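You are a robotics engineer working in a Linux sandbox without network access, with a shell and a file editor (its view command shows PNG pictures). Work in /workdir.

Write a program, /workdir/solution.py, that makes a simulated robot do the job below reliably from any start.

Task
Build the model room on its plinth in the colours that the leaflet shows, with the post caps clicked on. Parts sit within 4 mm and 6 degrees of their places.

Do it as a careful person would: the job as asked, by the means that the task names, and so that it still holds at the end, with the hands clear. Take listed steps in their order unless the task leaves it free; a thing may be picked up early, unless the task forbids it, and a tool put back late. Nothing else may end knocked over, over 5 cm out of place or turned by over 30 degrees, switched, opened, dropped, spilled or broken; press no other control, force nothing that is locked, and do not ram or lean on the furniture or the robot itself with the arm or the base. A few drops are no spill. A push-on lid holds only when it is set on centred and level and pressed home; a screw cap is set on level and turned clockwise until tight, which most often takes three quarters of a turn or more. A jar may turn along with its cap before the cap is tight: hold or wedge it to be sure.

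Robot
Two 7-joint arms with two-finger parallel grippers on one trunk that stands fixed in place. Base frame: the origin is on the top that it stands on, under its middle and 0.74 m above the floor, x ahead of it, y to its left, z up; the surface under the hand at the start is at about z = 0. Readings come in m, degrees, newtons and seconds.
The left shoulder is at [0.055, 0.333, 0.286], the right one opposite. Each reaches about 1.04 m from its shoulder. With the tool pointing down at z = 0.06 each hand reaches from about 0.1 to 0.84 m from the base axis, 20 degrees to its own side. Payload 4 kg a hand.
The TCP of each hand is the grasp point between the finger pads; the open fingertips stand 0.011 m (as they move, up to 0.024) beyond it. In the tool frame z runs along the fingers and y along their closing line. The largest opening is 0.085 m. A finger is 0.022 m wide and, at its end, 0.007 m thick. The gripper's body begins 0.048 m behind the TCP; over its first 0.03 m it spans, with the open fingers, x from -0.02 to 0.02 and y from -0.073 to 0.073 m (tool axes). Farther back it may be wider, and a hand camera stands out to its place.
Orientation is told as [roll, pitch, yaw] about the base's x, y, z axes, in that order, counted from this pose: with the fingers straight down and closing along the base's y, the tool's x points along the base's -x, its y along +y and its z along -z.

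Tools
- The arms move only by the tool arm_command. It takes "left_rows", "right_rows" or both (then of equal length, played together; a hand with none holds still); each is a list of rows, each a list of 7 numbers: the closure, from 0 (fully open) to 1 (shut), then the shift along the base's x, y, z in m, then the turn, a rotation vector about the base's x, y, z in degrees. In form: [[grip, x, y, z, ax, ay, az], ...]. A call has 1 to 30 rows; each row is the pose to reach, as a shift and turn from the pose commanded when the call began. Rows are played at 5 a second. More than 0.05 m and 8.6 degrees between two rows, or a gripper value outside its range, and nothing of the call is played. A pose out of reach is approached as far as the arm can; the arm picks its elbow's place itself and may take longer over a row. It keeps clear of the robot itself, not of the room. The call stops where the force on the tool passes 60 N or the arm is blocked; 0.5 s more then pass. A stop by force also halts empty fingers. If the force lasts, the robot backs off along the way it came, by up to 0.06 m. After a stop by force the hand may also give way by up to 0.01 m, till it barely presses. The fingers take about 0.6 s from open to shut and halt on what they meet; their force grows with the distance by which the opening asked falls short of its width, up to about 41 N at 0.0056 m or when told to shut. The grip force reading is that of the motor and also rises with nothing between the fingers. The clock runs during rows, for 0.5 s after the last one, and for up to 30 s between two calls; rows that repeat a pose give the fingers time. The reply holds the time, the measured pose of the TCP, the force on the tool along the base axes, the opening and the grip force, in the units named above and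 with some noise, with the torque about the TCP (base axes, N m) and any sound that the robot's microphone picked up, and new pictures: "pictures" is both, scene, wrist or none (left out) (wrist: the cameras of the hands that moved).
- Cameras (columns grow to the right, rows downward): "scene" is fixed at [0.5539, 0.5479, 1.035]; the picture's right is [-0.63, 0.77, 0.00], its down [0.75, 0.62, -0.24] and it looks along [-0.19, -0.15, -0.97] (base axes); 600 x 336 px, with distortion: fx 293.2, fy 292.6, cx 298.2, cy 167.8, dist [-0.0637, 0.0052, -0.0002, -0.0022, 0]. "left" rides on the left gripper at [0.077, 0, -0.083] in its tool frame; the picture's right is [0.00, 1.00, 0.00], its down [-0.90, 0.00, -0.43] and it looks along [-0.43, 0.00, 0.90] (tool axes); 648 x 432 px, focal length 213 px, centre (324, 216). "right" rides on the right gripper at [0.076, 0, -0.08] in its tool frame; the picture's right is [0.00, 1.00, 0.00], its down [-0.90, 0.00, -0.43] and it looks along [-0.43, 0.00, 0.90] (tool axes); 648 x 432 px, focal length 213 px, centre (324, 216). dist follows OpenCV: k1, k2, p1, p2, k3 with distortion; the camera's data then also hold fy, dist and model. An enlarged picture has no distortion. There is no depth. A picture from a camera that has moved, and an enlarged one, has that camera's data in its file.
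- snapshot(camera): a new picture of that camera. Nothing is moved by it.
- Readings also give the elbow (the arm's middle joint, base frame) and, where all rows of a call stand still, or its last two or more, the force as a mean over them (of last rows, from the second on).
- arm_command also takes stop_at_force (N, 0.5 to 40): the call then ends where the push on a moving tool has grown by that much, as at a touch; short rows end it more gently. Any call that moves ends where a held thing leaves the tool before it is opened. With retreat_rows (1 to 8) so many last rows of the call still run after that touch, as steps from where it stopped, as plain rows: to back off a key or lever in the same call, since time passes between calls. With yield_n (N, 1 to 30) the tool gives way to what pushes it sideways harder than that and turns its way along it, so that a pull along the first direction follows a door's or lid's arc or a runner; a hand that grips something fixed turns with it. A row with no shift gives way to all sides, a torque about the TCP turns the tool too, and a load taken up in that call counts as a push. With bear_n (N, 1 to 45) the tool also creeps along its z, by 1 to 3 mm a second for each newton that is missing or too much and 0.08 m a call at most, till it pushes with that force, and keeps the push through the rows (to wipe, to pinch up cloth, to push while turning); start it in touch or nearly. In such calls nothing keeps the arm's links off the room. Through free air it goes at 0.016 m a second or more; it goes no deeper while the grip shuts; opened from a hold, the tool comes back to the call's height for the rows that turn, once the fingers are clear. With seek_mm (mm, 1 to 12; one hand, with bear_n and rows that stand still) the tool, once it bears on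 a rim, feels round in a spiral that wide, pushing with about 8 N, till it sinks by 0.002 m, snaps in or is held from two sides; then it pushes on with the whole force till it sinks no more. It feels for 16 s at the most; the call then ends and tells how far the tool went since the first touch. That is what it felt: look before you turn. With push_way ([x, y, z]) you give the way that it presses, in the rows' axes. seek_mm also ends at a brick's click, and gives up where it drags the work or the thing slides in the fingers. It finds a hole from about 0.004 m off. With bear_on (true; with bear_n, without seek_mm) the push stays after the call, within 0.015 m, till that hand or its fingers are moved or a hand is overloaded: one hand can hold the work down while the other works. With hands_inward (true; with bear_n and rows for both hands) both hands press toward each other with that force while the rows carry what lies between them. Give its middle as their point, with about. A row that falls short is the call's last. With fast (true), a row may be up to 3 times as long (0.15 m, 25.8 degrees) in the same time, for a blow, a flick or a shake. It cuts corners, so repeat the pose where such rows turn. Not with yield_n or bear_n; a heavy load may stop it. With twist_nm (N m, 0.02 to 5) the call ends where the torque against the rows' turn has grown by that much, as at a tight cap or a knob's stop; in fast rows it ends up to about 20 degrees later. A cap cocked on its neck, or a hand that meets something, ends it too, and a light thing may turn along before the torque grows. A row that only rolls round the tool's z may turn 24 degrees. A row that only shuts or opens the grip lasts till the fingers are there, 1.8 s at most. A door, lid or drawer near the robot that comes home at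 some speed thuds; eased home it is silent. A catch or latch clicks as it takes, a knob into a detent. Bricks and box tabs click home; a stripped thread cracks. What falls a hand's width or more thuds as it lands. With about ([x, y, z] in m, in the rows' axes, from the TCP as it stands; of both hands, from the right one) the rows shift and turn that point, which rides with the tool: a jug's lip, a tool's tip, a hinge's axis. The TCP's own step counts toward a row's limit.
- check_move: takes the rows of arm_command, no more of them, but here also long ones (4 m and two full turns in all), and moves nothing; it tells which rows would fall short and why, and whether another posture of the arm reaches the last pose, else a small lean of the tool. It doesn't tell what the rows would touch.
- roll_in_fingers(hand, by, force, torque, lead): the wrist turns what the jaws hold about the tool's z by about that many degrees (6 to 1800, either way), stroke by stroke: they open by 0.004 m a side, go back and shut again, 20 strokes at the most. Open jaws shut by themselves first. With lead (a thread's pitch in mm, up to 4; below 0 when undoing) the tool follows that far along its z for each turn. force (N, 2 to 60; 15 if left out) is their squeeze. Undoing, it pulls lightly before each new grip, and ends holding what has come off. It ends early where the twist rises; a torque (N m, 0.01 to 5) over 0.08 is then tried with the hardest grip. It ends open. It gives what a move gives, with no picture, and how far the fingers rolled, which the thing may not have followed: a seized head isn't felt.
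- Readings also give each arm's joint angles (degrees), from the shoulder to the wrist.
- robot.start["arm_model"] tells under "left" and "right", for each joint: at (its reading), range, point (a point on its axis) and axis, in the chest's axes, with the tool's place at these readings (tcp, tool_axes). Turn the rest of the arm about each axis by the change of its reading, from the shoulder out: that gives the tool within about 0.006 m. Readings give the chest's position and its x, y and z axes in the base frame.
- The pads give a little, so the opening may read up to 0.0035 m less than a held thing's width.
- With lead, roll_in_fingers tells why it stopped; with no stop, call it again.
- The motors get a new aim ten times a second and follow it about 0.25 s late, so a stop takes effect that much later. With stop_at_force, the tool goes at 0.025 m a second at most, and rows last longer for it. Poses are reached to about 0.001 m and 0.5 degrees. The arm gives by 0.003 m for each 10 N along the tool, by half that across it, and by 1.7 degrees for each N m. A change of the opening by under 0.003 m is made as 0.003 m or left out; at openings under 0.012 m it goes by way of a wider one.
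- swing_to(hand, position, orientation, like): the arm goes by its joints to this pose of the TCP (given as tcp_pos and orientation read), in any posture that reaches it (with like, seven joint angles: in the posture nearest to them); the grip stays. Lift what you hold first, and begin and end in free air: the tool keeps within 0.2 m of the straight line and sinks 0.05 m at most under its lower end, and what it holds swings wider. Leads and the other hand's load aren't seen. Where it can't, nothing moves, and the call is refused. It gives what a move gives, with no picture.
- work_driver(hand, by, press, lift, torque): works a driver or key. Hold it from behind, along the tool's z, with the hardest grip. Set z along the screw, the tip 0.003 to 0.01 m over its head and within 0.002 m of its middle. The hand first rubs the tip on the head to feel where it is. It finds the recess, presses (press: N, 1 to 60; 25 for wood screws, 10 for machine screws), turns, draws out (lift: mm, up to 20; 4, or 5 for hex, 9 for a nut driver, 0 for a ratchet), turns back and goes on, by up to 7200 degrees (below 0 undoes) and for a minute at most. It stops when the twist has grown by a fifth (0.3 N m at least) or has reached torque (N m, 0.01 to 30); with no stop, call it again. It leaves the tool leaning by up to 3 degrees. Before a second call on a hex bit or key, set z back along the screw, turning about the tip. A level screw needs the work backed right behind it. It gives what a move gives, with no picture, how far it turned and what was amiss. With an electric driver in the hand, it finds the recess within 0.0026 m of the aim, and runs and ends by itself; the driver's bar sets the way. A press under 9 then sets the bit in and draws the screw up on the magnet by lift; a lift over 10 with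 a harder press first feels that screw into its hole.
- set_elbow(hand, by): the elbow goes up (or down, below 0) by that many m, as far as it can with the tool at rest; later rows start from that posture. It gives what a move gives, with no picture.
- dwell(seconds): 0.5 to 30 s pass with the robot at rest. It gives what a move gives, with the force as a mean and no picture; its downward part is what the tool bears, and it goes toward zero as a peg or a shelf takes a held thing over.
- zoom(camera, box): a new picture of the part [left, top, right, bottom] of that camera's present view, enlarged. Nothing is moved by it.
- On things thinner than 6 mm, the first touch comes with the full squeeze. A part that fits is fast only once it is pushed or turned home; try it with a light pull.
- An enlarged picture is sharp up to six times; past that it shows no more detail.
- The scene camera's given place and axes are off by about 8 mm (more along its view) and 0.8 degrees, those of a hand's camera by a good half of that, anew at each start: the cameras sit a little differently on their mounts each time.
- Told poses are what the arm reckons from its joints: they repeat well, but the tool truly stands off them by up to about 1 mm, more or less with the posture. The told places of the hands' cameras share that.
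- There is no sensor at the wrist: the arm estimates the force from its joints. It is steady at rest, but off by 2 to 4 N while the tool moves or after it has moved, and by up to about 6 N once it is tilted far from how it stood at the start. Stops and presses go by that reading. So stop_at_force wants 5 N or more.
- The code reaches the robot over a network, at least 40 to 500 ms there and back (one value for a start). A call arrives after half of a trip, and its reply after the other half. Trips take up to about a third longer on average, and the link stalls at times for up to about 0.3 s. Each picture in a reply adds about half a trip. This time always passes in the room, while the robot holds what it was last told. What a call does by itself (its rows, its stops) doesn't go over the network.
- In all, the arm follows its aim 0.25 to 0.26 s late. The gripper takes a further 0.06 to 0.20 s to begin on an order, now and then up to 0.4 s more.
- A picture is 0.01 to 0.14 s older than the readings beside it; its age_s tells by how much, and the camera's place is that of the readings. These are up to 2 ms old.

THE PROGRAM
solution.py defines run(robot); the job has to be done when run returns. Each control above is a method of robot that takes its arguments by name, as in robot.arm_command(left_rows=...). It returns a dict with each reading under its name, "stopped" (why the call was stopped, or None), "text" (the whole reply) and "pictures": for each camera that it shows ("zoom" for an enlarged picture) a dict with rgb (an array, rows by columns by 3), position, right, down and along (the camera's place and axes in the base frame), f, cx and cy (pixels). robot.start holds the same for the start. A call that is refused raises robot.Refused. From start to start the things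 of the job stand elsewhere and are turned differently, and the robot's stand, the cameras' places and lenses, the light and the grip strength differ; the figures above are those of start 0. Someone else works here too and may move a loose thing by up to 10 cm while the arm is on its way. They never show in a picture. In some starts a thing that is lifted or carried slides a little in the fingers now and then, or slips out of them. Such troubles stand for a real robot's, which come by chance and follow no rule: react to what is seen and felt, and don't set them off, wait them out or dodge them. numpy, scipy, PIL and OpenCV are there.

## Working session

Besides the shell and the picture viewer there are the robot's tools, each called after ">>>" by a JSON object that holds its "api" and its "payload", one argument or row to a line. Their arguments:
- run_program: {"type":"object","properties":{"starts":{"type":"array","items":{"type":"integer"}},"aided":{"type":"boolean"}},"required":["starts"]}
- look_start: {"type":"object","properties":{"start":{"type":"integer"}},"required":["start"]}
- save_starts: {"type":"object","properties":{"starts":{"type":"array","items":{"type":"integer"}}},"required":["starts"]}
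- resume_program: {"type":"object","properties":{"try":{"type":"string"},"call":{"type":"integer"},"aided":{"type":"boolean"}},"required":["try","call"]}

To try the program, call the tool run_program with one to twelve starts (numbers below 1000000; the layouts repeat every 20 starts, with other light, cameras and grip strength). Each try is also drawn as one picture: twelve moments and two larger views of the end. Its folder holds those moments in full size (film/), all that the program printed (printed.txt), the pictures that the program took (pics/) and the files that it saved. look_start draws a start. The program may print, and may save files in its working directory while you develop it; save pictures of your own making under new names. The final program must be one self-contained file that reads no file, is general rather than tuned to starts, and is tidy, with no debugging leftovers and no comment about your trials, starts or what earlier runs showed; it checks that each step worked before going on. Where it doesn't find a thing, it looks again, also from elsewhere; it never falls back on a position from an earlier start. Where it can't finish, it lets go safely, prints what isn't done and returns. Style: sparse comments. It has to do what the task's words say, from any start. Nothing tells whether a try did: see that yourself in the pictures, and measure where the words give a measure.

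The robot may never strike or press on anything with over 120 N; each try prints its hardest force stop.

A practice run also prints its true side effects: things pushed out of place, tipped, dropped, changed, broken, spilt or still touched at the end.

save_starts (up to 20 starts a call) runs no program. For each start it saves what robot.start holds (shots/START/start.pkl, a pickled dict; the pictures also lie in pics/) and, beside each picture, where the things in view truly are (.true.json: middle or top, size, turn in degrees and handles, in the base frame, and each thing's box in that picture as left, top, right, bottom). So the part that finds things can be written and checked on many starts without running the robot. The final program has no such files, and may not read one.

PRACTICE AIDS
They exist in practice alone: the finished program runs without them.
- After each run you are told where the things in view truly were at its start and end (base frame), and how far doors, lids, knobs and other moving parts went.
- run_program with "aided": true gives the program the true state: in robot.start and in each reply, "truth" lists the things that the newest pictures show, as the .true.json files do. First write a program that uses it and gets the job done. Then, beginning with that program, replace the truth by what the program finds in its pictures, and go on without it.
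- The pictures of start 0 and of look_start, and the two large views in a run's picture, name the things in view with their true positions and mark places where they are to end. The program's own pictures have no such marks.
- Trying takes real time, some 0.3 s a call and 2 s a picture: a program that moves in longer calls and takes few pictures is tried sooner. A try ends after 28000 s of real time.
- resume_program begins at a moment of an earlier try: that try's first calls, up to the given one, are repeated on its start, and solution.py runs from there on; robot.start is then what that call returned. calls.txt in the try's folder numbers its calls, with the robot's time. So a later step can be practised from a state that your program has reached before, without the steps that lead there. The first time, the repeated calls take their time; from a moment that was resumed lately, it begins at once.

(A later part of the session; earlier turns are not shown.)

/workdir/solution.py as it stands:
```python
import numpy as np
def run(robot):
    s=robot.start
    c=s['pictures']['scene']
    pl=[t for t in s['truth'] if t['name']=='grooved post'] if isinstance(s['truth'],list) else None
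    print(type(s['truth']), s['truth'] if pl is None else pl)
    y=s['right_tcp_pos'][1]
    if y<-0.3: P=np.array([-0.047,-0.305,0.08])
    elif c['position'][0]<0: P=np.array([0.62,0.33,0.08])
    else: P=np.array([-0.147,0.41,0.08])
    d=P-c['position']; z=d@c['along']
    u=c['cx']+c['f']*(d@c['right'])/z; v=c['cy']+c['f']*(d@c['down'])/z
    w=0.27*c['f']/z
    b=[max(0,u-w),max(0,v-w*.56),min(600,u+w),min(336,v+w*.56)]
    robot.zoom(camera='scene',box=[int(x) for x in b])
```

>>> {"api": "run_program", "payload": {
  "starts": [1,4,6,7,10,11,13,14,16,18,25,109],
  "aided": true
}}

```text
start 1: the program ran to its end; ended at 0 s after 1 calls; force stops 0; side effects: none; picture: runs/004_start1/film.png
truly, at the start (base frame, m): model plinth middle [0.246, 0.408, 0.011], turned -180.0 degrees; grooved post middle [0.17, 0.214, 0.085], turned -90.0 degrees; grooved post middle [0.17, 0.16, 0.085], turned -90.0 degrees; grooved post middle [0.17, 0.106, 0.085], turned -90.0 degrees; green dado panel middle [0.031, 0.638, 0.029], turned -86.0 degrees; blue dado panel middle [-0.013, 0.635, 0.029], turned -86.0 degrees; dado rail middle [0.055, 0.16, 0.015], turned -90.0 degrees; dado rail middle [0.01, 0.16, 0.015], turned -90.0 degrees; yellow window wall middle [0.162, 0.647, 0.042], turned -86.0 degrees; pink clock wall middle [0.074, 0.641, 0.042], turned -86.0 degrees; post cap middle [0.11, 0.216, 0.017], turned -90.0 degrees; teal t-shirt middle [0.383, 0.6, 0.032], its own corners (two of the hem, then the upper outer ends) [[0.304, 0.595, 0.001], [0.376, 0.604, 0.001], [0.432, 0.501, 0.001], [0.328, 0.676, 0.001]], the middle of its top edge [0.467, 0.577, 0.005], 20% lying open; folded teal t-shirt middle [0.33, 0.025, 0.031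], turned -89.0 degrees; folded teal t-shirt middle [0.34, 0.029, 0.01], turned -91.0 degrees; leaflet middle [0.647, 0.355, 0.133], turned -92.0 degrees; roller sleeve middle [0.325, -0.175, 0.051], turned -90.0 degrees
truly, at the end (base frame, m): model plinth middle [0.246, 0.408, 0.011], turned -180.0 degrees; grooved post middle [0.17, 0.214, 0.085], turned -90.0 degrees; grooved post middle [0.17, 0.16, 0.085], turned -90.0 degrees; grooved post middle [0.17, 0.106, 0.085], turned -90.0 degrees; green dado panel middle [0.031, 0.638, 0.029], turned -86.0 degrees; blue dado panel middle [-0.013, 0.635, 0.029], turned -86.0 degrees; dado rail middle [0.055, 0.16, 0.015], turned -90.0 degrees; dado rail middle [0.01, 0.16, 0.015], turned -90.0 degrees; yellow window wall middle [0.162, 0.647, 0.042], turned -86.0 degrees; pink clock wall middle [0.074, 0.641, 0.042], turned -86.0 degrees; post cap middle [0.11, 0.216, 0.017], turned -90.0 degrees; teal t-shirt middle [0.383, 0.6, 0.032], its own corners (two of the hem, then the upper outer ends) [[0.304, 0.595, 0.001], [0.376, 0.604, 0.001], [0.432, 0.501, 0.001], [0.328, 0.676, 0.001]], the middle of its top edge [0.467, 0.577, 0.005], 20% lying open; folded teal t-shirt middle [0.33, 0.025, 0.031], turned -89.0 degrees; folded teal t-shirt middle [0.34, 0.029, 0.01], turned -91.0 degrees; leaflet middle [0.647, 0.355, 0.133], turned -92.0 degrees; roller sleeve middle [0.325, -0.175, 0.051], turned -90.0 degrees
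<class 'list'> [{'name': 'grooved post', 'centre': [0.17, 0.214, 0.085], 'size': [0.022, 0.022, 0.152], 'yaw': -90.0, 'tilt': 0, 'foot_top_z': [0.009, 0.161]}, {'name': 'grooved post', 'centre': [0.17, 0.16, 0.085], 'size': [0.022, 0.022, 0.152], 'yaw': -90.0, 'tilt': 0, 'foot_top_z': [0.009, 0.161]}, {'name': 'grooved post', 'centre': [0.17, 0.106, 0.085], 'size': [0.022, 0.022, 0.152], 'yaw': -90.0, 'tilt': 0, 'foot_top_z': [0.009, 0.161]}]

start 4: the program ran to its end; ended at 0 s after 1 calls; force stops 0; side effects: none; picture: runs/004_start4/film.png
truly, at the start (base frame, m): model plinth middle [0.366, 0.36, 0.011], turned -138.0 degrees; grooved post middle [0.28, 0.536, 0.085], turned 90.0 degrees; grooved post middle [0.28, 0.59, 0.085], turned 90.0 degrees; grooved post middle [0.28, 0.644, 0.085], turned 90.0 degrees; green dado panel middle [0.403, 0.077, 0.029], turned 85.0 degrees; blue dado panel middle [0.447, 0.073, 0.029], turned 85.0 degrees; dado rail middle [0.395, 0.59, 0.015], turned 90.0 degrees; dado rail middle [0.44, 0.59, 0.015], turned 90.0 degrees; yellow window wall middle [0.272, 0.088, 0.042], turned 85.0 degrees; pink clock wall middle [0.359, 0.08, 0.042], turned 85.0 degrees; post cap middle [0.34, 0.534, 0.017], turned 90.0 degrees; post cap middle [0.34, 0.59, 0.017], turned 90.0 degrees; post cap middle [0.34, 0.646, 0.017], turned 90.0 degrees; grey window wall middle [0.316, 0.084, 0.042], turned 85.0 degrees; wall panel rack middle [0.359, 0.08, 0.01], turned 85.0 degrees; post rack middle [0.355, 0.59, 0.014], turned 90.0 degrees
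truly, at the end (base frame, m): model plinth middle [0.366, 0.36, 0.011], turned -138.0 degrees; grooved post middle [0.28, 0.536, 0.085], turned 90.0 degrees; grooved post middle [0.28, 0.59, 0.085], turned 90.0 degrees; grooved post middle [0.28, 0.644, 0.085], turned 90.0 degrees; green dado panel middle [0.403, 0.077, 0.029], turned 85.0 degrees; blue dado panel middle [0.447, 0.073, 0.029], turned 85.0 degrees; dado rail middle [0.395, 0.59, 0.015], turned 90.0 degrees; dado rail middle [0.44, 0.59, 0.015], turned 90.0 degrees; yellow window wall middle [0.272, 0.088, 0.042], turned 85.0 degrees; pink clock wall middle [0.359, 0.08, 0.042], turned 85.0 degrees; post cap middle [0.34, 0.534, 0.017], turned 90.0 degrees; post cap middle [0.34, 0.59, 0.017], turned 90.0 degrees; post cap middle [0.34, 0.646, 0.017], turned 90.0 degrees; grey window wall middle [0.316, 0.084, 0.042], turned 85.0 degrees; wall panel rack middle [0.359, 0.08, 0.01], turned 85.0 degrees; post rack middle [0.355, 0.59, 0.014], turned 90.0 degrees
<class 'list'> [{'name': 'grooved post', 'centre': [0.28, 0.536, 0.085], 'size': [0.022, 0.022, 0.152], 'yaw': 90.0, 'tilt': 0, 'foot_top_z': [0.009, 0.161]}, {'name': 'grooved post', 'centre': [0.28, 0.59, 0.085], 'size': [0.022, 0.022, 0.152], 'yaw': 90.0, 'tilt': 0, 'foot_top_z': [0.009, 0.161]}, {'name': 'grooved post', 'centre': [0.28, 0.644, 0.085], 'size': [0.022, 0.022, 0.152], 'yaw': 90.0, 'tilt': 0, 'foot_top_z': [0.009, 0.161]}]

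start 6: the program ran to its end; ended at 0 s after 1 calls; force stops 0; side effects: none; picture: runs/004_start6/film.png
truly, at the start (base frame, m): model plinth middle [0.322, 0.36, 0.011], turned 155.0 degrees; grooved post middle [0.293, 0.552, 0.085], turned 83.0 degrees; grooved post middle [0.3, 0.605, 0.085], turned 83.0 degrees; grooved post middle [0.307, 0.659, 0.085], turned 83.0 degrees; green dado panel middle [0.401, 0.108, 0.029], turned 109.0 degrees; blue dado panel middle [0.442, 0.122, 0.029], turned 109.0 degrees; dado rail middle [0.42, 0.635, 0.015], turned 83.0 degrees; dado rail middle [0.459, 0.585, 0.015], turned 83.0 degrees; yellow window wall middle [0.276, 0.065, 0.042], turned 109.0 degrees; pink clock wall middle [0.359, 0.094, 0.042], turned 109.0 degrees; post cap middle [0.378, 0.602, 0.017], turned 83.0 degrees; post cap middle [0.404, 0.536, 0.017], turned -43.0 degrees; post cap middle [0.367, 0.653, 0.017], turned 83.0 degrees; grey window wall middle [0.317, 0.08, 0.042], turned 109.0 degrees; wall panel rack middle [0.359, 0.094, 0.01], turned 109.0 degrees; post rack middle [0.374, 0.596, 0.014], turned 83.0 degrees
truly, at the end (base frame, m): model plinth middle [0.322, 0.36, 0.011], turned 155.0 degrees; grooved post middle [0.293, 0.552, 0.085], turned 83.0 degrees; grooved post middle [0.3, 0.605, 0.085], turned 83.0 degrees; grooved post middle [0.307, 0.659, 0.085], turned 83.0 degrees; green dado panel middle [0.401, 0.108, 0.029], turned 109.0 degrees; blue dado panel middle [0.442, 0.122, 0.029], turned 109.0 degrees; dado rail middle [0.42, 0.635, 0.015], turned 83.0 degrees; dado rail middle [0.459, 0.585, 0.015], turned 83.0 degrees; yellow window wall middle [0.276, 0.065, 0.042], turned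 109.0 degrees; pink clock wall middle [0.359, 0.094, 0.042], turned 109.0 degrees; post cap middle [0.378, 0.602, 0.017], turned 83.0 degrees; post cap middle [0.404, 0.536, 0.017], turned -43.0 degrees; post cap middle [0.367, 0.653, 0.017], turned 83.0 degrees; grey window wall middle [0.317, 0.08, 0.042], turned 109.0 degrees; wall panel rack middle [0.359, 0.094, 0.01], turned 109.0 degrees; post rack middle [0.374, 0.596, 0.014], turned 83.0 degrees
<class 'list'> [{'name': 'grooved post', 'centre': [0.293, 0.552, 0.085], 'size': [0.022, 0.022, 0.152], 'yaw': 83.0, 'tilt': 0, 'foot_top_z': [0.009, 0.161]}, {'name': 'grooved post', 'centre': [0.3, 0.605, 0.085], 'size': [0.022, 0.022, 0.152], 'yaw': 83.0, 'tilt': 0, 'foot_top_z': [0.009, 0.161]}, {'name': 'grooved post', 'centre': [0.307, 0.659, 0.085], 'size': [0.022, 0.022, 0.152], 'yaw': 83.0, 'tilt': 0, 'foot_top_z': [0.009, 0.161]}]

start 7: the program ran to its end; ended at 0 s after 1 calls; force stops 0; side effects: none; picture: runs/004_start7/film.png
truly, at the start (base frame, m): model plinth middle [0.365, 0.381, 0.011], turned 86.0 degrees; grooved post middle [0.28, 0.536, 0.085], turned 90.0 degrees; grooved post middle [0.28, 0.59, 0.085], turned 90.0 degrees; grooved post middle [0.28, 0.644, 0.085], turned 90.0 degrees; green dado panel middle [0.413, 0.134, 0.029], turned 84.0 degrees; blue dado panel middle [0.457, 0.129, 0.029], turned 84.0 degrees; dado rail middle [0.395, 0.59, 0.015], turned 90.0 degrees; dado rail middle [0.44, 0.59, 0.015], turned 90.0 degrees; yellow window wall middle [0.282, 0.147, 0.042], turned 84.0 degrees; pink clock wall middle [0.37, 0.138, 0.042], turned 84.0 degrees; post cap middle [0.34, 0.534, 0.017], turned 90.0 degrees; post cap middle [0.331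, 0.605, 0.017], turned -87.0 degrees; post cap middle [0.348, 0.659, 0.017], turned 4.0 degrees; grey window wall middle [0.326, 0.143, 0.042], turned 84.0 degrees; wall panel rack middle [0.37, 0.138, 0.01], turned 84.0 degrees; post rack middle [0.355, 0.59, 0.014], turned 90.0 degrees
truly, at the end (base frame, m): model plinth middle [0.365, 0.381, 0.011], turned 86.0 degrees; grooved post middle [0.28, 0.536, 0.085], turned 90.0 degrees; grooved post middle [0.28, 0.59, 0.085], turned 90.0 degrees; grooved post middle [0.28, 0.644, 0.085], turned 90.0 degrees; green dado panel middle [0.413, 0.134, 0.029], turned 84.0 degrees; blue dado panel middle [0.457, 0.129, 0.029], turned 84.0 degrees; dado rail middle [0.395, 0.59, 0.015], turned 90.0 degrees; dado rail middle [0.44, 0.59, 0.015], turned 90.0 degrees; yellow window wall middle [0.282, 0.147, 0.042], turned 84.0 degrees; pink clock wall middle [0.37, 0.138, 0.042], turned 84.0 degrees; post cap middle [0.34, 0.534, 0.017], turned 90.0 degrees; post cap middle [0.331, 0.605, 0.017], turned -87.0 degrees; post cap middle [0.348, 0.659, 0.017], turned 4.0 degrees; grey window wall middle [0.326, 0.143, 0.042], turned 84.0 degrees; wall panel rack middle [0.37, 0.138, 0.01], turned 84.0 degrees; post rack middle [0.355, 0.59, 0.014], turned 90.0 degrees
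<class 'list'> [{'name': 'grooved post', 'centre': [0.28, 0.536, 0.085], 'size': [0.022, 0.022, 0.152], 'yaw': 90.0, 'tilt': 0, 'foot_top_z': [0.009, 0.161]}, {'name': 'grooved post', 'centre': [0.28, 0.59, 0.085], 'size': [0.022, 0.022, 0.152], 'yaw': 90.0, 'tilt': 0, 'foot_top_z': [0.009, 0.161]}, {'name': 'grooved post', 'centre': [0.28, 0.644, 0.085], 'size': [0.022, 0.022, 0.152], 'yaw': 90.0, 'tilt': 0, 'foot_top_z': [0.009, 0.161]}]

start 10: the program ran to its end; ended at 0 s after 1 calls; force stops 0; side effects: none; picture: runs/004_start10/film.png
truly, at the start (base frame, m): model plinth middle [0.394, -0.337, 0.011], turned -18.0 degrees; grooved post middle [0.38, -0.164, 0.085], turned 90.0 degrees; grooved post middle [0.38, -0.11, 0.085], turned 90.0 degrees; grooved post middle [0.38, -0.056, 0.085], turned 90.0 degrees; green dado panel middle [0.514, -0.578, 0.029], turned 101.0 degrees; blue dado panel middle [0.557, -0.57, 0.029], turned 101.0 degrees; dado rail middle [0.495, -0.11, 0.015], turned 90.0 degrees; dado rail middle [0.54, -0.11, 0.015], turned 90.0 degrees; yellow window wall middle [0.385, -0.602, 0.042], turned 101.0 degrees; pink clock wall middle [0.471, -0.586, 0.042], turned 101.0 degrees; post cap middle [0.422, -0.169, 0.017], turned 162.0 degrees; post cap middle [0.455, -0.113, 0.017], turned -31.0 degrees; post cap middle [0.425, -0.054, 0.017], turned -50.0 degrees; grey window wall middle [0.428, -0.594, 0.042], turned 101.0 degrees; wall panel rack middle [0.471, -0.586, 0.01], turned 101.0 degrees; post rack middle [0.455, -0.11, 0.014], turned 90.0 degrees
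truly, at the end (base frame, m): model plinth middle [0.394, -0.337, 0.011], turned -18.0 degrees; grooved post middle [0.38, -0.164, 0.085], turned 90.0 degrees; grooved post middle [0.38, -0.11, 0.085], turned 90.0 degrees; grooved post middle [0.38, -0.056, 0.085], turned 90.0 degrees; green dado panel middle [0.514, -0.578, 0.029], turned 101.0 degrees; blue dado panel middle [0.557, -0.57, 0.029], turned 101.0 degrees; dado rail middle [0.495, -0.11, 0.015], turned 90.0 degrees; dado rail middle [0.54, -0.11, 0.015], turned 90.0 degrees; yellow window wall middle [0.385, -0.602, 0.042], turned 101.0 degrees; pink clock wall middle [0.471, -0.586, 0.042], turned 101.0 degrees; post cap middle [0.422, -0.169, 0.017], turned 162.0 degrees; post cap middle [0.455, -0.113, 0.017], turned -31.0 degrees; post cap middle [0.425, -0.054, 0.017], turned -50.0 degrees; grey window wall middle [0.428, -0.594, 0.042], turned 101.0 degrees; wall panel rack middle [0.471, -0.586, 0.01], turned 101.0 degrees; post rack middle [0.455, -0.11, 0.014], turned 90.0 degrees
<class 'list'> [{'name': 'grooved post', 'centre': [0.38, -0.164, 0.085], 'size': [0.022, 0.022, 0.152], 'yaw': 90.0, 'tilt': 0, 'foot_top_z': [0.009, 0.161]}, {'name': 'grooved post', 'centre': [0.38, -0.11, 0.085], 'size': [0.022, 0.022, 0.152], 'yaw': 90.0, 'tilt': 0, 'foot_top_z': [0.009, 0.161]}, {'name': 'grooved post', 'centre': [0.38, -0.056, 0.085], 'size': [0.022, 0.022, 0.152], 'yaw': 90.0, 'tilt': 0, 'foot_top_z': [0.009, 0.161]}]

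start 11: the program ran to its end; ended at 0 s after 1 calls; force stops 0; side effects: none; picture: runs/004_start11/film.png
truly, at the start (base frame, m): model plinth middle [0.396, 0.329, 0.011], turned -79.0 degrees; grooved post middle [0.28, 0.536, 0.085], turned 90.0 degrees; grooved post middle [0.28, 0.59, 0.085], turned 90.0 degrees; grooved post middle [0.28, 0.644, 0.085], turned 90.0 degrees; green dado panel middle [0.377, 0.072, 0.029], turned 86.0 degrees; blue dado panel middle [0.421, 0.069, 0.029], turned 86.0 degrees; dado rail middle [0.395, 0.59, 0.015], turned 90.0 degrees; dado rail middle [0.478, 0.523, 0.006], turned -94.0 degrees; yellow window wall middle [0.245, 0.081, 0.042], turned 86.0 degrees; pink clock wall middle [0.333, 0.075, 0.042], turned 86.0 degrees; post cap middle [0.237, 0.554, 0.011], turned 82.0 degrees; post cap middle [0.316, 0.593, 0.017], turned 90.0 degrees; post cap middle [0.35, 0.549, 0.017], turned 145.0 degrees; post rack middle [0.355, 0.59, 0.014], turned 90.0 degrees; grey window wall middle [0.289, 0.078, 0.042], turned 86.0 degrees; wall panel rack middle [0.333, 0.075, 0.01], turned 86.0 degrees
truly, at the end (base frame, m): model plinth middle [0.396, 0.329, 0.011], turned -79.0 degrees; grooved post middle [0.28, 0.536, 0.085], turned 90.0 degrees; grooved post middle [0.28, 0.59, 0.085], turned 90.0 degrees; grooved post middle [0.28, 0.644, 0.085], turned 90.0 degrees; green dado panel middle [0.377, 0.072, 0.029], turned 86.0 degrees; blue dado panel middle [0.421, 0.069, 0.029], turned 86.0 degrees; dado rail middle [0.395, 0.59, 0.015], turned 90.0 degrees; dado rail middle [0.478, 0.523, 0.006], turned -94.0 degrees; yellow window wall middle [0.245, 0.081, 0.042], turned 86.0 degrees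; pink clock wall middle [0.333, 0.075, 0.042], turned 86.0 degrees; post cap middle [0.237, 0.554, 0.011], turned 82.0 degrees; post cap middle [0.316, 0.593, 0.017], turned 90.0 degrees; post cap middle [0.35, 0.549, 0.017], turned 145.0 degrees; post rack middle [0.355, 0.59, 0.014], turned 90.0 degrees; grey window wall middle [0.289, 0.078, 0.042], turned 86.0 degrees; wall panel rack middle [0.333, 0.075, 0.01], turned 86.0 degrees
<class 'list'> [{'name': 'grooved post', 'centre': [0.28, 0.536, 0.085], 'size': [0.022, 0.022, 0.152], 'yaw': 90.0, 'tilt': 0, 'foot_top_z': [0.009, 0.161]}, {'name': 'grooved post', 'centre': [0.28, 0.59, 0.085], 'size': [0.022, 0.022, 0.152], 'yaw': 90.0, 'tilt': 0, 'foot_top_z': [0.009, 0.161]}, {'name': 'grooved post', 'centre': [0.28, 0.644, 0.085], 'size': [0.022, 0.022, 0.152], 'yaw': 90.0, 'tilt': 0, 'foot_top_z': [0.009, 0.161]}]

start 13: the program ran to its end; ended at 0 s after 1 calls; force stops 0; side effects: none; picture: runs/004_start13/film.png
truly, at the start (base frame, m): model plinth middle [0.342, 0.341, 0.011], turned 88.0 degrees; grooved post middle [0.28, 0.536, 0.085], turned 90.0 degrees; grooved post middle [0.28, 0.59, 0.085], turned 90.0 degrees; grooved post middle [0.28, 0.644, 0.085], turned 90.0 degrees; green dado panel middle [0.39, 0.107, 0.029], turned 90.0 degrees; blue dado panel middle [0.434, 0.107, 0.029], turned 90.0 degrees; dado rail middle [0.395, 0.497, 0.007], turned 180.0 degrees; dado rail middle [0.478, 0.674, 0.006], turned 85.0 degrees; yellow window wall middle [0.258, 0.107, 0.042], turned 90.0 degrees; pink clock wall middle [0.346, 0.107, 0.042], turned 90.0 degrees; post cap middle [0.34, 0.534, 0.017], turned 90.0 degrees; post cap middle [0.473, 0.567, 0.009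], turned 137.0 degrees; post cap middle [0.34, 0.646, 0.017], turned 90.0 degrees; grey window wall middle [0.302, 0.107, 0.042], turned 90.0 degrees; wall panel rack middle [0.346, 0.107, 0.01], turned 90.0 degrees; pump barrel middle [0.19, -0.1, 0.048], turned 90.0 degrees
truly, at the end (base frame, m): model plinth middle [0.342, 0.341, 0.011], turned 88.0 degrees; grooved post middle [0.28, 0.536, 0.085], turned 90.0 degrees; grooved post middle [0.28, 0.59, 0.085], turned 90.0 degrees; grooved post middle [0.28, 0.644, 0.085], turned 90.0 degrees; green dado panel middle [0.39, 0.107, 0.029], turned 90.0 degrees; blue dado panel middle [0.434, 0.107, 0.029], turned 90.0 degrees; dado rail middle [0.395, 0.497, 0.007], turned 180.0 degrees; dado rail middle [0.478, 0.674, 0.006], turned 85.0 degrees; yellow window wall middle [0.258, 0.107, 0.042], turned 90.0 degrees; pink clock wall middle [0.346, 0.107, 0.042], turned 90.0 degrees; post cap middle [0.34, 0.534, 0.017], turned 90.0 degrees; post cap middle [0.473, 0.567, 0.009], turned 137.0 degrees; post cap middle [0.34, 0.646, 0.017], turned 90.0 degrees; grey window wall middle [0.302, 0.107, 0.042], turned 90.0 degrees; wall panel rack middle [0.346, 0.107, 0.01], turned 90.0 degrees; pump barrel middle [0.19, -0.1, 0.048], turned 90.0 degrees
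<class 'list'> [{'name': 'grooved post', 'centre': [0.28, 0.536, 0.085], 'size': [0.022, 0.022, 0.152], 'yaw': 90.0, 'tilt': 0, 'foot_top_z': [0.009, 0.161]}, {'name': 'grooved post', 'centre': [0.28, 0.59, 0.085], 'size': [0.022, 0.022, 0.152], 'yaw': 90.0, 'tilt': 0, 'foot_top_z': [0.009, 0.161]}, {'name': 'grooved post', 'centre': [0.28, 0.644, 0.085], 'size': [0.022, 0.022, 0.152], 'yaw': 90.0, 'tilt': 0, 'foot_top_z': [0.009, 0.161]}]

start 14: the program ran to its end; ended at 1 s after 1 calls; force stops 0; side effects: none; picture: runs/004_start14/film.png
truly, at the start (base frame, m): model plinth middle [0.397, 0.373, 0.011], turned 86.0 degrees; grooved post middle [0.28, 0.536, 0.085], turned 90.0 degrees; grooved post middle [0.28, 0.59, 0.085], turned 90.0 degrees; grooved post middle [0.28, 0.644, 0.085], turned 90.0 degrees; green dado panel middle [0.372, 0.101, 0.029], turned 82.0 degrees; blue dado panel middle [0.416, 0.095, 0.029], turned 82.0 degrees; dado rail middle [0.395, 0.59, 0.015], turned 90.0 degrees; dado rail middle [0.44, 0.59, 0.015], turned 90.0 degrees; yellow window wall middle [0.241, 0.119, 0.042], turned 82.0 degrees; pink clock wall middle [0.328, 0.107, 0.042], turned 82.0 degrees; post cap middle [0.353, 0.655, 0.017], turned -64.0 degrees; post cap middle [0.24, 0.526, 0.013], turned -97.0 degrees; post cap middle [0.359, 0.587, 0.017], turned 161.0 degrees; folded teal t-shirt middle [0.12, 0.725, 0.031], turned 91.0 degrees; roller sleeve middle [0.125, 0.925, 0.051], turned 90.0 degrees; folded teal t-shirt middle [0.11, 0.721, 0.01], turned 89.0 degrees
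truly, at the end (base frame, m): model plinth middle [0.397, 0.373, 0.011], turned 86.0 degrees; grooved post middle [0.28, 0.536, 0.085], turned 90.0 degrees; grooved post middle [0.28, 0.59, 0.085], turned 90.0 degrees; grooved post middle [0.28, 0.644, 0.085], turned 90.0 degrees; green dado panel middle [0.372, 0.101, 0.029], turned 82.0 degrees; blue dado panel middle [0.416, 0.095, 0.029], turned 82.0 degrees; dado rail middle [0.395, 0.59, 0.015], turned 90.0 degrees; dado rail middle [0.44, 0.59, 0.015], turned 90.0 degrees; yellow window wall middle [0.241, 0.119, 0.042], turned 82.0 degrees; pink clock wall middle [0.328, 0.107, 0.042], turned 82.0 degrees; post cap middle [0.353, 0.655, 0.017], turned -64.0 degrees; post cap middle [0.24, 0.526, 0.013], turned -97.0 degrees; post cap middle [0.359, 0.587, 0.017], turned 161.0 degrees; folded teal t-shirt middle [0.12, 0.725, 0.031], turned 91.0 degrees; roller sleeve middle [0.125, 0.925, 0.051], turned 90.0 degrees; folded teal t-shirt middle [0.11, 0.721, 0.01], turned 89.0 degrees
<class 'list'> [{'name': 'grooved post', 'centre': [0.28, 0.536, 0.085], 'size': [0.022, 0.022, 0.152], 'yaw': 90.0, 'tilt': 0, 'foot_top_z': [0.009, 0.161]}, {'name': 'grooved post', 'centre': [0.28, 0.59, 0.085], 'size': [0.022, 0.022, 0.152], 'yaw': 90.0, 'tilt': 0, 'foot_top_z': [0.009, 0.161]}, {'name': 'grooved post', 'centre': [0.28, 0.644, 0.085], 'size': [0.022, 0.022, 0.152], 'yaw': 90.0, 'tilt': 0, 'foot_top_z': [0.009, 0.161]}]

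start 16: the program ran to its end; ended at 0 s after 1 calls; force stops 0; side effects: none; picture: runs/004_start16/film.png
truly, at the start (base frame, m): model plinth middle [0.29, 0.358, 0.011], turned -177.0 degrees; grooved post middle [0.28, 0.536, 0.085], turned 90.0 degrees; grooved post middle [0.28, 0.59, 0.085], turned 90.0 degrees; grooved post middle [0.28, 0.644, 0.085], turned 90.0 degrees; green dado panel middle [0.396, 0.062, 0.029], turned 86.0 degrees; blue dado panel middle [0.44, 0.059, 0.029], turned 86.0 degrees; dado rail middle [0.395, 0.59, 0.015], turned 90.0 degrees; dado rail middle [0.48, 0.616, 0.006], turned 97.0 degrees; yellow window wall middle [0.265, 0.07, 0.042], turned 86.0 degrees; pink clock wall middle [0.353, 0.065, 0.042], turned 86.0 degrees; post cap middle [0.366, 0.479, 0.01], turned 9.0 degrees; post cap middle [0.338, 0.556, 0.017], turned 94.0 degrees; post cap middle [0.47, 0.506, 0.013], turned 4.0 degrees; post rack middle [0.355, 0.59, 0.014], turned 90.0 degrees; grey window wall middle [0.309, 0.068, 0.042], turned 86.0 degrees; wall panel rack middle [0.353, 0.065, 0.01], turned 86.0 degrees
truly, at the end (base frame, m): model plinth middle [0.29, 0.358, 0.011], turned -177.0 degrees; grooved post middle [0.28, 0.536, 0.085], turned 90.0 degrees; grooved post middle [0.28, 0.59, 0.085], turned 90.0 degrees; grooved post middle [0.28, 0.644, 0.085], turned 90.0 degrees; green dado panel middle [0.396, 0.062, 0.029], turned 86.0 degrees; blue dado panel middle [0.44, 0.059, 0.029], turned 86.0 degrees; dado rail middle [0.395, 0.59, 0.015], turned 90.0 degrees; dado rail middle [0.48, 0.616, 0.006], turned 97.0 degrees; yellow window wall middle [0.265, 0.07, 0.042], turned 86.0 degrees; pink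 clock wall middle [0.353, 0.065, 0.042], turned 86.0 degrees; post cap middle [0.366, 0.479, 0.01], turned 9.0 degrees; post cap middle [0.338, 0.556, 0.017], turned 94.0 degrees; post cap middle [0.47, 0.506, 0.013], turned 4.0 degrees; post rack middle [0.355, 0.59, 0.014], turned 90.0 degrees; grey window wall middle [0.309, 0.068, 0.042], turned 86.0 degrees; wall panel rack middle [0.353, 0.065, 0.01], turned 86.0 degrees
<class 'list'> [{'name': 'grooved post', 'centre': [0.28, 0.536, 0.085], 'size': [0.022, 0.022, 0.152], 'yaw': 90.0, 'tilt': 0, 'foot_top_z': [0.009, 0.161]}, {'name': 'grooved post', 'centre': [0.28, 0.59, 0.085], 'size': [0.022, 0.022, 0.152], 'yaw': 90.0, 'tilt': 0, 'foot_top_z': [0.009, 0.161]}, {'name': 'grooved post', 'centre': [0.28, 0.644, 0.085], 'size': [0.022, 0.022, 0.152], 'yaw': 90.0, 'tilt': 0, 'foot_top_z': [0.009, 0.161]}]

start 18: the program ran to its end; ended at 0 s after 1 calls; force stops 0; side effects: none; picture: runs/004_start18/film.png
truly, at the start (base frame, m): model plinth middle [0.231, 0.378, 0.011], turned 96.0 degrees; grooved post middle [0.28, 0.536, 0.085], turned 90.0 degrees; grooved post middle [0.28, 0.59, 0.085], turned 90.0 degrees; grooved post middle [0.28, 0.644, 0.085], turned 90.0 degrees; green dado panel middle [0.38, 0.076, 0.029], turned 64.0 degrees; blue dado panel middle [0.419, 0.057, 0.029], turned 64.0 degrees; dado rail middle [0.439, 0.496, 0.007], turned 3.0 degrees; dado rail middle [0.426, 0.675, 0.014], turned -148.0 degrees; yellow window wall middle [0.261, 0.134, 0.042], turned 64.0 degrees; pink clock wall middle [0.34, 0.095, 0.042], turned 64.0 degrees; post cap middle [0.236, 0.517, 0.009], turned -178.0 degrees; post cap middle [0.473, 0.536, 0.012], turned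 -2.0 degrees; post cap middle [0.34, 0.515, 0.017], turned -138.0 degrees; grey window wall middle [0.301, 0.115, 0.042], turned 64.0 degrees; wall panel rack middle [0.34, 0.095, 0.01], turned 64.0 degrees; post rack middle [0.355, 0.59, 0.014], turned 90.0 degrees
truly, at the end (base frame, m): model plinth middle [0.231, 0.378, 0.011], turned 96.0 degrees; grooved post middle [0.28, 0.536, 0.085], turned 90.0 degrees; grooved post middle [0.28, 0.59, 0.085], turned 90.0 degrees; grooved post middle [0.28, 0.644, 0.085], turned 90.0 degrees; green dado panel middle [0.38, 0.076, 0.029], turned 64.0 degrees; blue dado panel middle [0.419, 0.057, 0.029], turned 64.0 degrees; dado rail middle [0.439, 0.496, 0.007], turned 3.0 degrees; dado rail middle [0.426, 0.675, 0.014], turned -148.0 degrees; yellow window wall middle [0.261, 0.134, 0.042], turned 64.0 degrees; pink clock wall middle [0.34, 0.095, 0.042], turned 64.0 degrees; post cap middle [0.236, 0.517, 0.009], turned -178.0 degrees; post cap middle [0.473, 0.536, 0.012], turned -2.0 degrees; post cap middle [0.34, 0.515, 0.017], turned -138.0 degrees; grey window wall middle [0.301, 0.115, 0.042], turned 64.0 degrees; wall panel rack middle [0.34, 0.095, 0.01], turned 64.0 degrees; post rack middle [0.355, 0.59, 0.014], turned 90.0 degrees
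<class 'list'> [{'name': 'grooved post', 'centre': [0.28, 0.536, 0.085], 'size': [0.022, 0.022, 0.152], 'yaw': 90.0, 'tilt': 0, 'foot_top_z': [0.009, 0.161]}, {'name': 'grooved post', 'centre': [0.28, 0.59, 0.085], 'size': [0.022, 0.022, 0.152], 'yaw': 90.0, 'tilt': 0, 'foot_top_z': [0.009, 0.161]}, {'name': 'grooved post', 'centre': [0.28, 0.644, 0.085], 'size': [0.022, 0.022, 0.152], 'yaw': 90.0, 'tilt': 0, 'foot_top_z': [0.009, 0.161]}]

start 25: the program ran to its end; ended at 0 s after 1 calls; force stops 0; side effects: none; picture: runs/004_start25/film.png
truly, at the start (base frame, m): model plinth middle [0.307, 0.333, 0.011], turned -178.0 degrees; grooved post middle [0.283, 0.544, 0.085], turned 85.0 degrees; grooved post middle [0.288, 0.598, 0.085], turned 85.0 degrees; grooved post middle [0.292, 0.652, 0.085], turned 85.0 degrees; green dado panel middle [0.365, 0.119, 0.029], turned 122.0 degrees; blue dado panel middle [0.403, 0.142, 0.029], turned 122.0 degrees; dado rail middle [0.402, 0.589, 0.015], turned 85.0 degrees; dado rail middle [0.447, 0.585, 0.015], turned 85.0 degrees; yellow window wall middle [0.253, 0.05, 0.042], turned 122.0 degrees; pink clock wall middle [0.328, 0.096, 0.042], turned 122.0 degrees; post cap middle [0.343, 0.537, 0.017], turned 85.0 degrees; post cap middle [0.348, 0.593, 0.017], turned 85.0 degrees; post cap middle [0.352, 0.649, 0.017], turned 85.0 degrees; folded teal t-shirt middle [0.12, 0.725, 0.031], turned 91.0 degrees; grey window wall middle [0.29, 0.073, 0.042], turned 122.0 degrees; folded teal t-shirt middle [0.11, 0.721, 0.01], turned 89.0 degrees
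truly, at the end (base frame, m): model plinth middle [0.307, 0.333, 0.011], turned -178.0 degrees; grooved post middle [0.283, 0.544, 0.085], turned 85.0 degrees; grooved post middle [0.288, 0.598, 0.085], turned 85.0 degrees; grooved post middle [0.292, 0.652, 0.085], turned 85.0 degrees; green dado panel middle [0.365, 0.119, 0.029], turned 122.0 degrees; blue dado panel middle [0.403, 0.142, 0.029], turned 122.0 degrees; dado rail middle [0.402, 0.589, 0.015], turned 85.0 degrees; dado rail middle [0.447, 0.585, 0.015], turned 85.0 degrees; yellow window wall middle [0.253, 0.05, 0.042], turned 122.0 degrees; pink clock wall middle [0.328, 0.096, 0.042], turned 122.0 degrees; post cap middle [0.343, 0.537, 0.017], turned 85.0 degrees; post cap middle [0.348, 0.593, 0.017], turned 85.0 degrees; post cap middle [0.352, 0.649, 0.017], turned 85.0 degrees; folded teal t-shirt middle [0.12, 0.725, 0.031], turned 91.0 degrees; grey window wall middle [0.29, 0.073, 0.042], turned 122.0 degrees; folded teal t-shirt middle [0.11, 0.721, 0.01], turned 89.0 degrees
<class 'list'> [{'name': 'grooved post', 'centre': [0.283, 0.544, 0.085], 'size': [0.022, 0.022, 0.152], 'yaw': 85.0, 'tilt': 0, 'foot_top_z': [0.009, 0.161]}, {'name': 'grooved post', 'centre': [0.288, 0.598, 0.085], 'size': [0.022, 0.022, 0.152], 'yaw': 85.0, 'tilt': 0, 'foot_top_z': [0.009, 0.161]}, {'name': 'grooved post', 'centre': [0.292, 0.652, 0.085], 'size': [0.022, 0.022, 0.152], 'yaw': 85.0, 'tilt': 0, 'foot_top_z': [0.009, 0.161]}]

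start 109: the program ran to its end; ended at 1 s after 1 calls; force stops 0; side effects: none; picture: runs/004_start109/film.png
truly, at the start (base frame, m): model plinth middle [0.328, 0.334, 0.011], turned 167.0 degrees; grooved post middle [0.28, 0.536, 0.085], turned 90.0 degrees; grooved post middle [0.28, 0.59, 0.085], turned 90.0 degrees; grooved post middle [0.28, 0.644, 0.085], turned 90.0 degrees; green dado panel middle [0.405, 0.056, 0.029], turned 80.0 degrees; blue dado panel middle [0.449, 0.048, 0.029], turned 80.0 degrees; dado rail middle [0.395, 0.59, 0.015], turned 90.0 degrees; dado rail middle [0.44, 0.59, 0.015], turned 90.0 degrees; yellow window wall middle [0.275, 0.079, 0.042], turned 80.0 degrees; pink clock wall middle [0.362, 0.064, 0.042], turned 80.0 degrees; post cap middle [0.331, 0.716, 0.009], turned -48.0 degrees; post cap middle [0.389, 0.741, 0.009], turned -179.0 degrees; post cap middle [0.351, 0.625, 0.017], turned 14.0 degrees; folded teal t-shirt middle [0.12, 0.725, 0.031], turned 91.0 degrees; grey window wall middle [0.319, 0.072, 0.042], turned 80.0 degrees; folded teal t-shirt middle [0.11, 0.721, 0.01], turned 89.0 degrees
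truly, at the end (base frame, m): model plinth middle [0.328, 0.334, 0.011], turned 167.0 degrees; grooved post middle [0.28, 0.536, 0.085], turned 90.0 degrees; grooved post middle [0.28, 0.59, 0.085], turned 90.0 degrees; grooved post middle [0.28, 0.644, 0.085], turned 90.0 degrees; green dado panel middle [0.405, 0.056, 0.029], turned 80.0 degrees; blue dado panel middle [0.449, 0.048, 0.029], turned 80.0 degrees; dado rail middle [0.395, 0.59, 0.015], turned 90.0 degrees; dado rail middle [0.44, 0.59, 0.015], turned 90.0 degrees; yellow window wall middle [0.275, 0.079, 0.042], turned 80.0 degrees; pink clock wall middle [0.362, 0.064, 0.042], turned 80.0 degrees; post cap middle [0.331, 0.716, 0.009], turned -48.0 degrees; post cap middle [0.389, 0.741, 0.009], turned -179.0 degrees; post cap middle [0.351, 0.625, 0.017], turned 14.0 degrees; folded teal t-shirt middle [0.12, 0.725, 0.031], turned 91.0 degrees; grey window wall middle [0.319, 0.072, 0.042], turned 80.0 degrees; folded teal t-shirt middle [0.11, 0.721, 0.01], turned 89.0 degrees
<class 'list'> [{'name': 'grooved post', 'centre': [0.28, 0.536, 0.085], 'size': [0.022, 0.022, 0.152], 'yaw': 90.0, 'tilt': 0, 'foot_top_z': [0.009, 0.161]}, {'name': 'grooved post', 'centre': [0.28, 0.59, 0.085], 'size': [0.022, 0.022, 0.152], 'yaw': 90.0, 'tilt': 0, 'foot_top_z': [0.009, 0.161]}, {'name': 'grooved post', 'centre': [0.28, 0.644, 0.085], 'size': [0.022, 0.022, 0.152], 'yaw': 90.0, 'tilt': 0, 'foot_top_z': [0.009, 0.161]}]
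```

```bash
cd /workdir; python3 - <<'E'
import cv2,glob,numpy as np
ims=[]
for s in [1, 4, 6, 7, 10, 11, 13, 14, 16, 18, 25, 109]:
    im=cv2.resize(cv2.imread(f'runs/004_start{s}/pics/001_zoom.png'),(600,336))
    cv2.putText(im,str(s),(5,25),0,0.9,(0,0,255),2)
    ims.append(im)
cv2.imwrite('dev/a.png',np.vstack([np.hstack(ims[i*3:i*3+3]) for i in range(4)]))
E
```

```text
(no output)
```

View /workdir/dev/a.png

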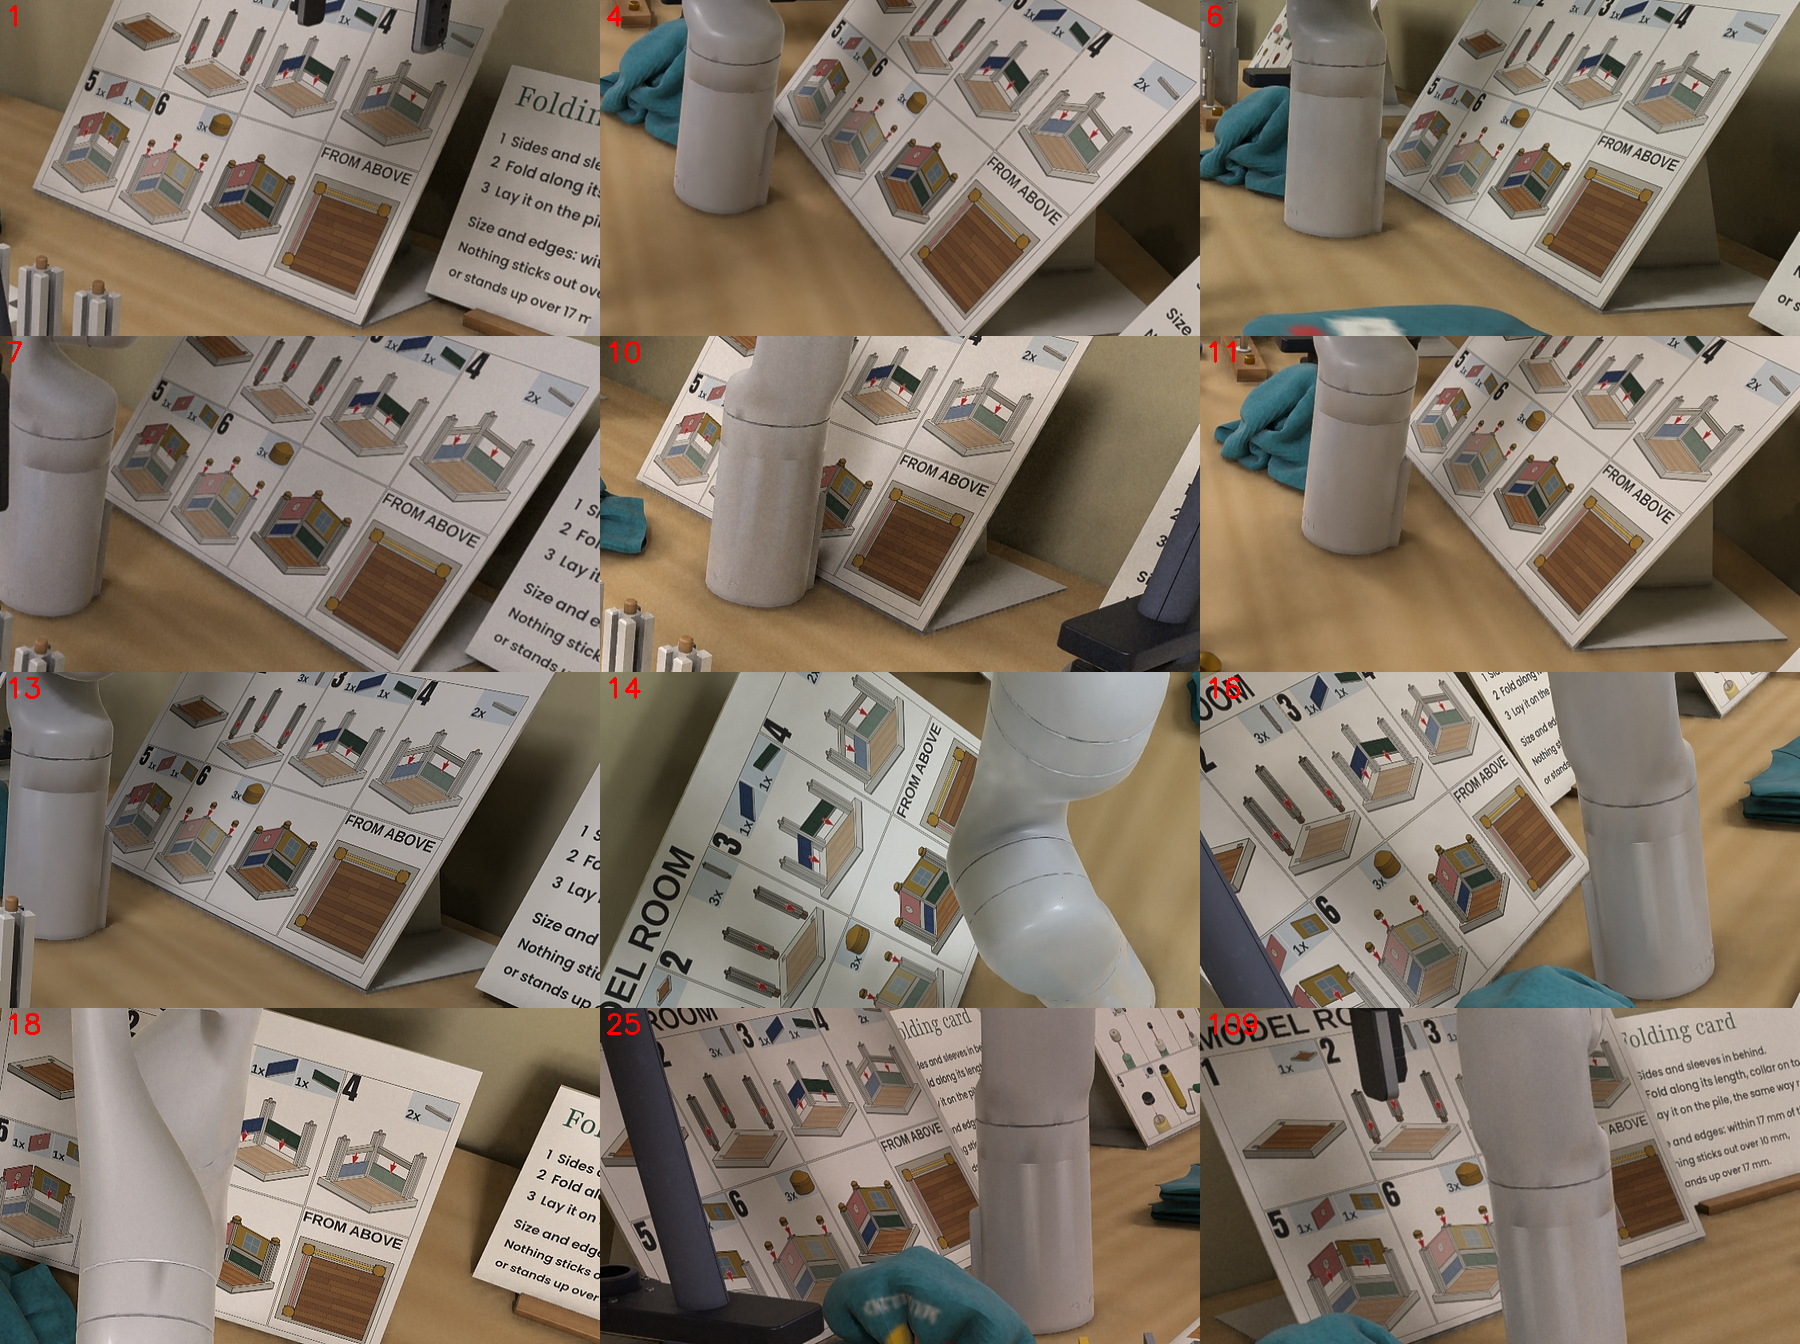

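View /workdir/dev/b.png

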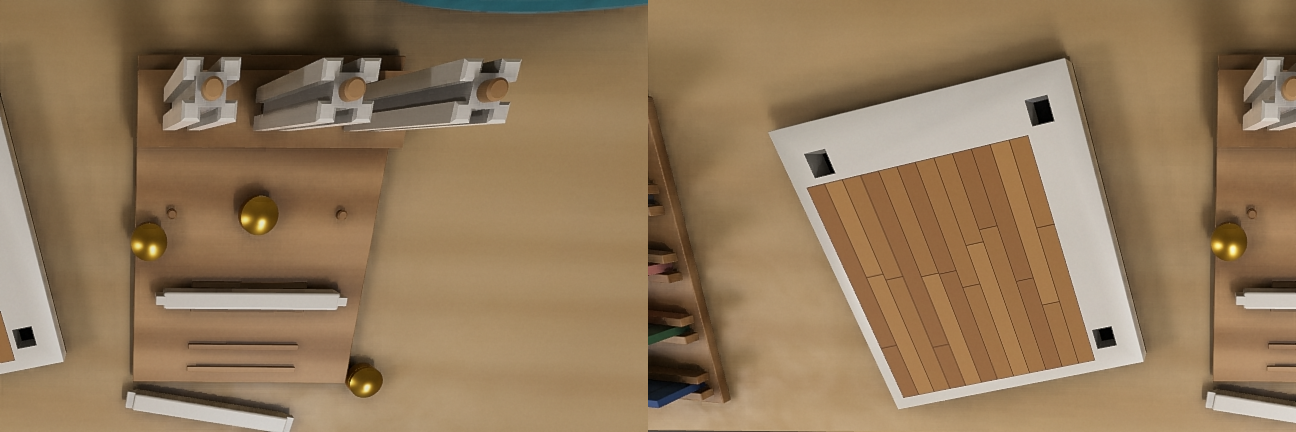

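```bash
cd /workdir; cat > dev/base.py <<'E'
import numpy as np, pickle, cv2
from scipy.spatial.transform import Rotation as Rot
R0=np.diag([-1.,1,-1])
def rz(a): return Rot.from_euler('z',a,degrees=True).as_matrix()
def ry(a): return Rot.from_euler('y',a,degrees=True).as_matrix()
def rx(a): return Rot.from_euler('x',a,degrees=True).as_matrix()
def down(yaw,pitch=0,roll=0): return rz(yaw)@ry(pitch)@rx(roll)@R0
class Bot:
    def __init__(s,robot):
        s.r=robot; s.last=robot.start; s.grip={'left':0.,'right':0.}; s.log=open('log.txt','w'); s.shots=[]
    def say(s,*a): print(*a,file=s.log,flush=True)
    def pose(s,h):
        return np.array(s.last[h+'_tcp_pos'],float), Rot.from_euler('xyz',s.last[h+'_orientation'],degrees=True).as_matrix()@R0
    def cmd(s,h,rows,**k):
        k.setdefault('pictures','none')
        s.last=s.r.arm_command(**{h+'_rows':[[float(x) for x in r] for r in rows]},**k)
        if s.last['stopped']: s.say('stopped',s.last['stopped'])
        return s.last
    def go(s,h,p,R=None,step=.04,**k):
        p0,Rc=s.pose(h); R=Rc if R is None else R
        rv=Rot.from_matrix(R@Rc.T).as_rotvec(degrees=True); d=np.array(p)-p0
        n=max(1,int(np.ceil(max(np.linalg.norm(d)/step,np.linalg.norm(rv)/8))))
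        return s.cmd(h,[[s.grip[h],*(d*i/n),*(rv*i/n)] for i in range(1,n+1)],**k)
    def swing(s,h,p,R,**k):
        s.last=s.r.swing_to(hand=h,position=[float(x) for x in p],orientation=[float(x) for x in Rot.from_matrix(R@R0).as_euler('xyz',degrees=True)],**k)
    def open(s,h,w):
        s.grip[h]=float(np.clip(1-w/.085,0,1)); return s.cmd(h,[[s.grip[h],0,0,0,0,0,0]])
    def st(s,h,tag=''):
        l=s.last; s.say(tag,l['time'],l[h+'_tcp_pos'],l[h+'_orientation'],'F',l[h+'_wrist_force'],'w',l[h+'_grip_width'],l[h+'_grip_force'],'q',l[h+'_joint angles'])
    def snap(s,h):
        r=s.r.snapshot(camera=h); s.shots.append(r); return r['pictures'][h]
    def zoom(s,h,cam,P,k):
        d=np.array(P)-cam['position']; z=d@cam['along']
        u=cam['cx']+cam['f']*(d@cam['right'])/z; v=cam['cy']+cam['f']*(d@cam['down'])/z
        H,W=cam['rgb'].shape[:2]; w,hh=W/k,H/k
        l=int(np.clip(u-w/2,0,W-w)); t=int(np.clip(v-hh/2,0,H-hh))
        r=s.r.zoom(camera=h,box=[l,t,int(l+w),int(t+hh)]); s.shots.append(r); return r['pictures']['zoom']
E
cat dev/base.py > solution.py; cat >> solution.py <<'E'
def run(robot):
    b=Bot(robot); h='left'
    b.say(robot.start.keys())
    # plinth from above
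    b.go(h,[.42,.36,.26],down(0,20)); b.st(h); b.say(b.last['text'])
    c=b.snap(h); b.zoom(h,c,[.366,.36,.02],2)
    b.go(h,[.38,.59,.22],down(-90,0)); b.st(h)
    c=b.snap(h); b.zoom(h,c,[.28,.644,.15],5); b.zoom(h,c,[.34,.646,.02],6); b.zoom(h,c,[.395,.645,.02],6)
    b.go(h,[.36,.62,.22],down(-150,0)); b.go(h,[.27,.644,.20],down(-180,0)); b.st(h)
    c=b.snap(h); b.zoom(h,c,[.28,.644,.155],4);b.zoom(h,c,[.28,.644,.03],6)
    b.go(h,[.28,.644,.20]); b.go(h,[.28,.644,.14]); b.st(h)
    b.open(h,0); b.st(h,'gripped'); b.say(b.last['text'])
    b.go(h,[.28,.644,.19],step=.01); b.st(h,'lifted')
    c=b.snap(h); b.zoom(h,c,[.28,.644,.06],6); b.zoom(h,c,[.28,.644,.19],3)
    b.go(h,[.28,.644,.33]); b.go(h,[.40,.25,.33],down(-180)); b.st(h)
    # other hand looks at it
    b.go('right',[.40,-.05,.33],down(90,-60)); b.st('right')
    c=b.snap('right'); b.zoom('right',c,[.40,.25,.21],5);  b.zoom('right',c,[.40,.25,.42],2)
    b.go(h,[.40,.25,.33],down(-90)); b.st(h)
    c=b.snap('right'); b.zoom('right',c,[.40,.25,.42],2)
    b.go(h,[.40,.25,.33],down(-270+1)); b.st(h)
    c=b.snap('right'); b.zoom('right',c,[.40,.25,.42],2)
    pickle.dump(b.shots,open('shots.pkl','wb'))
E
```

```text
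(no output)
```

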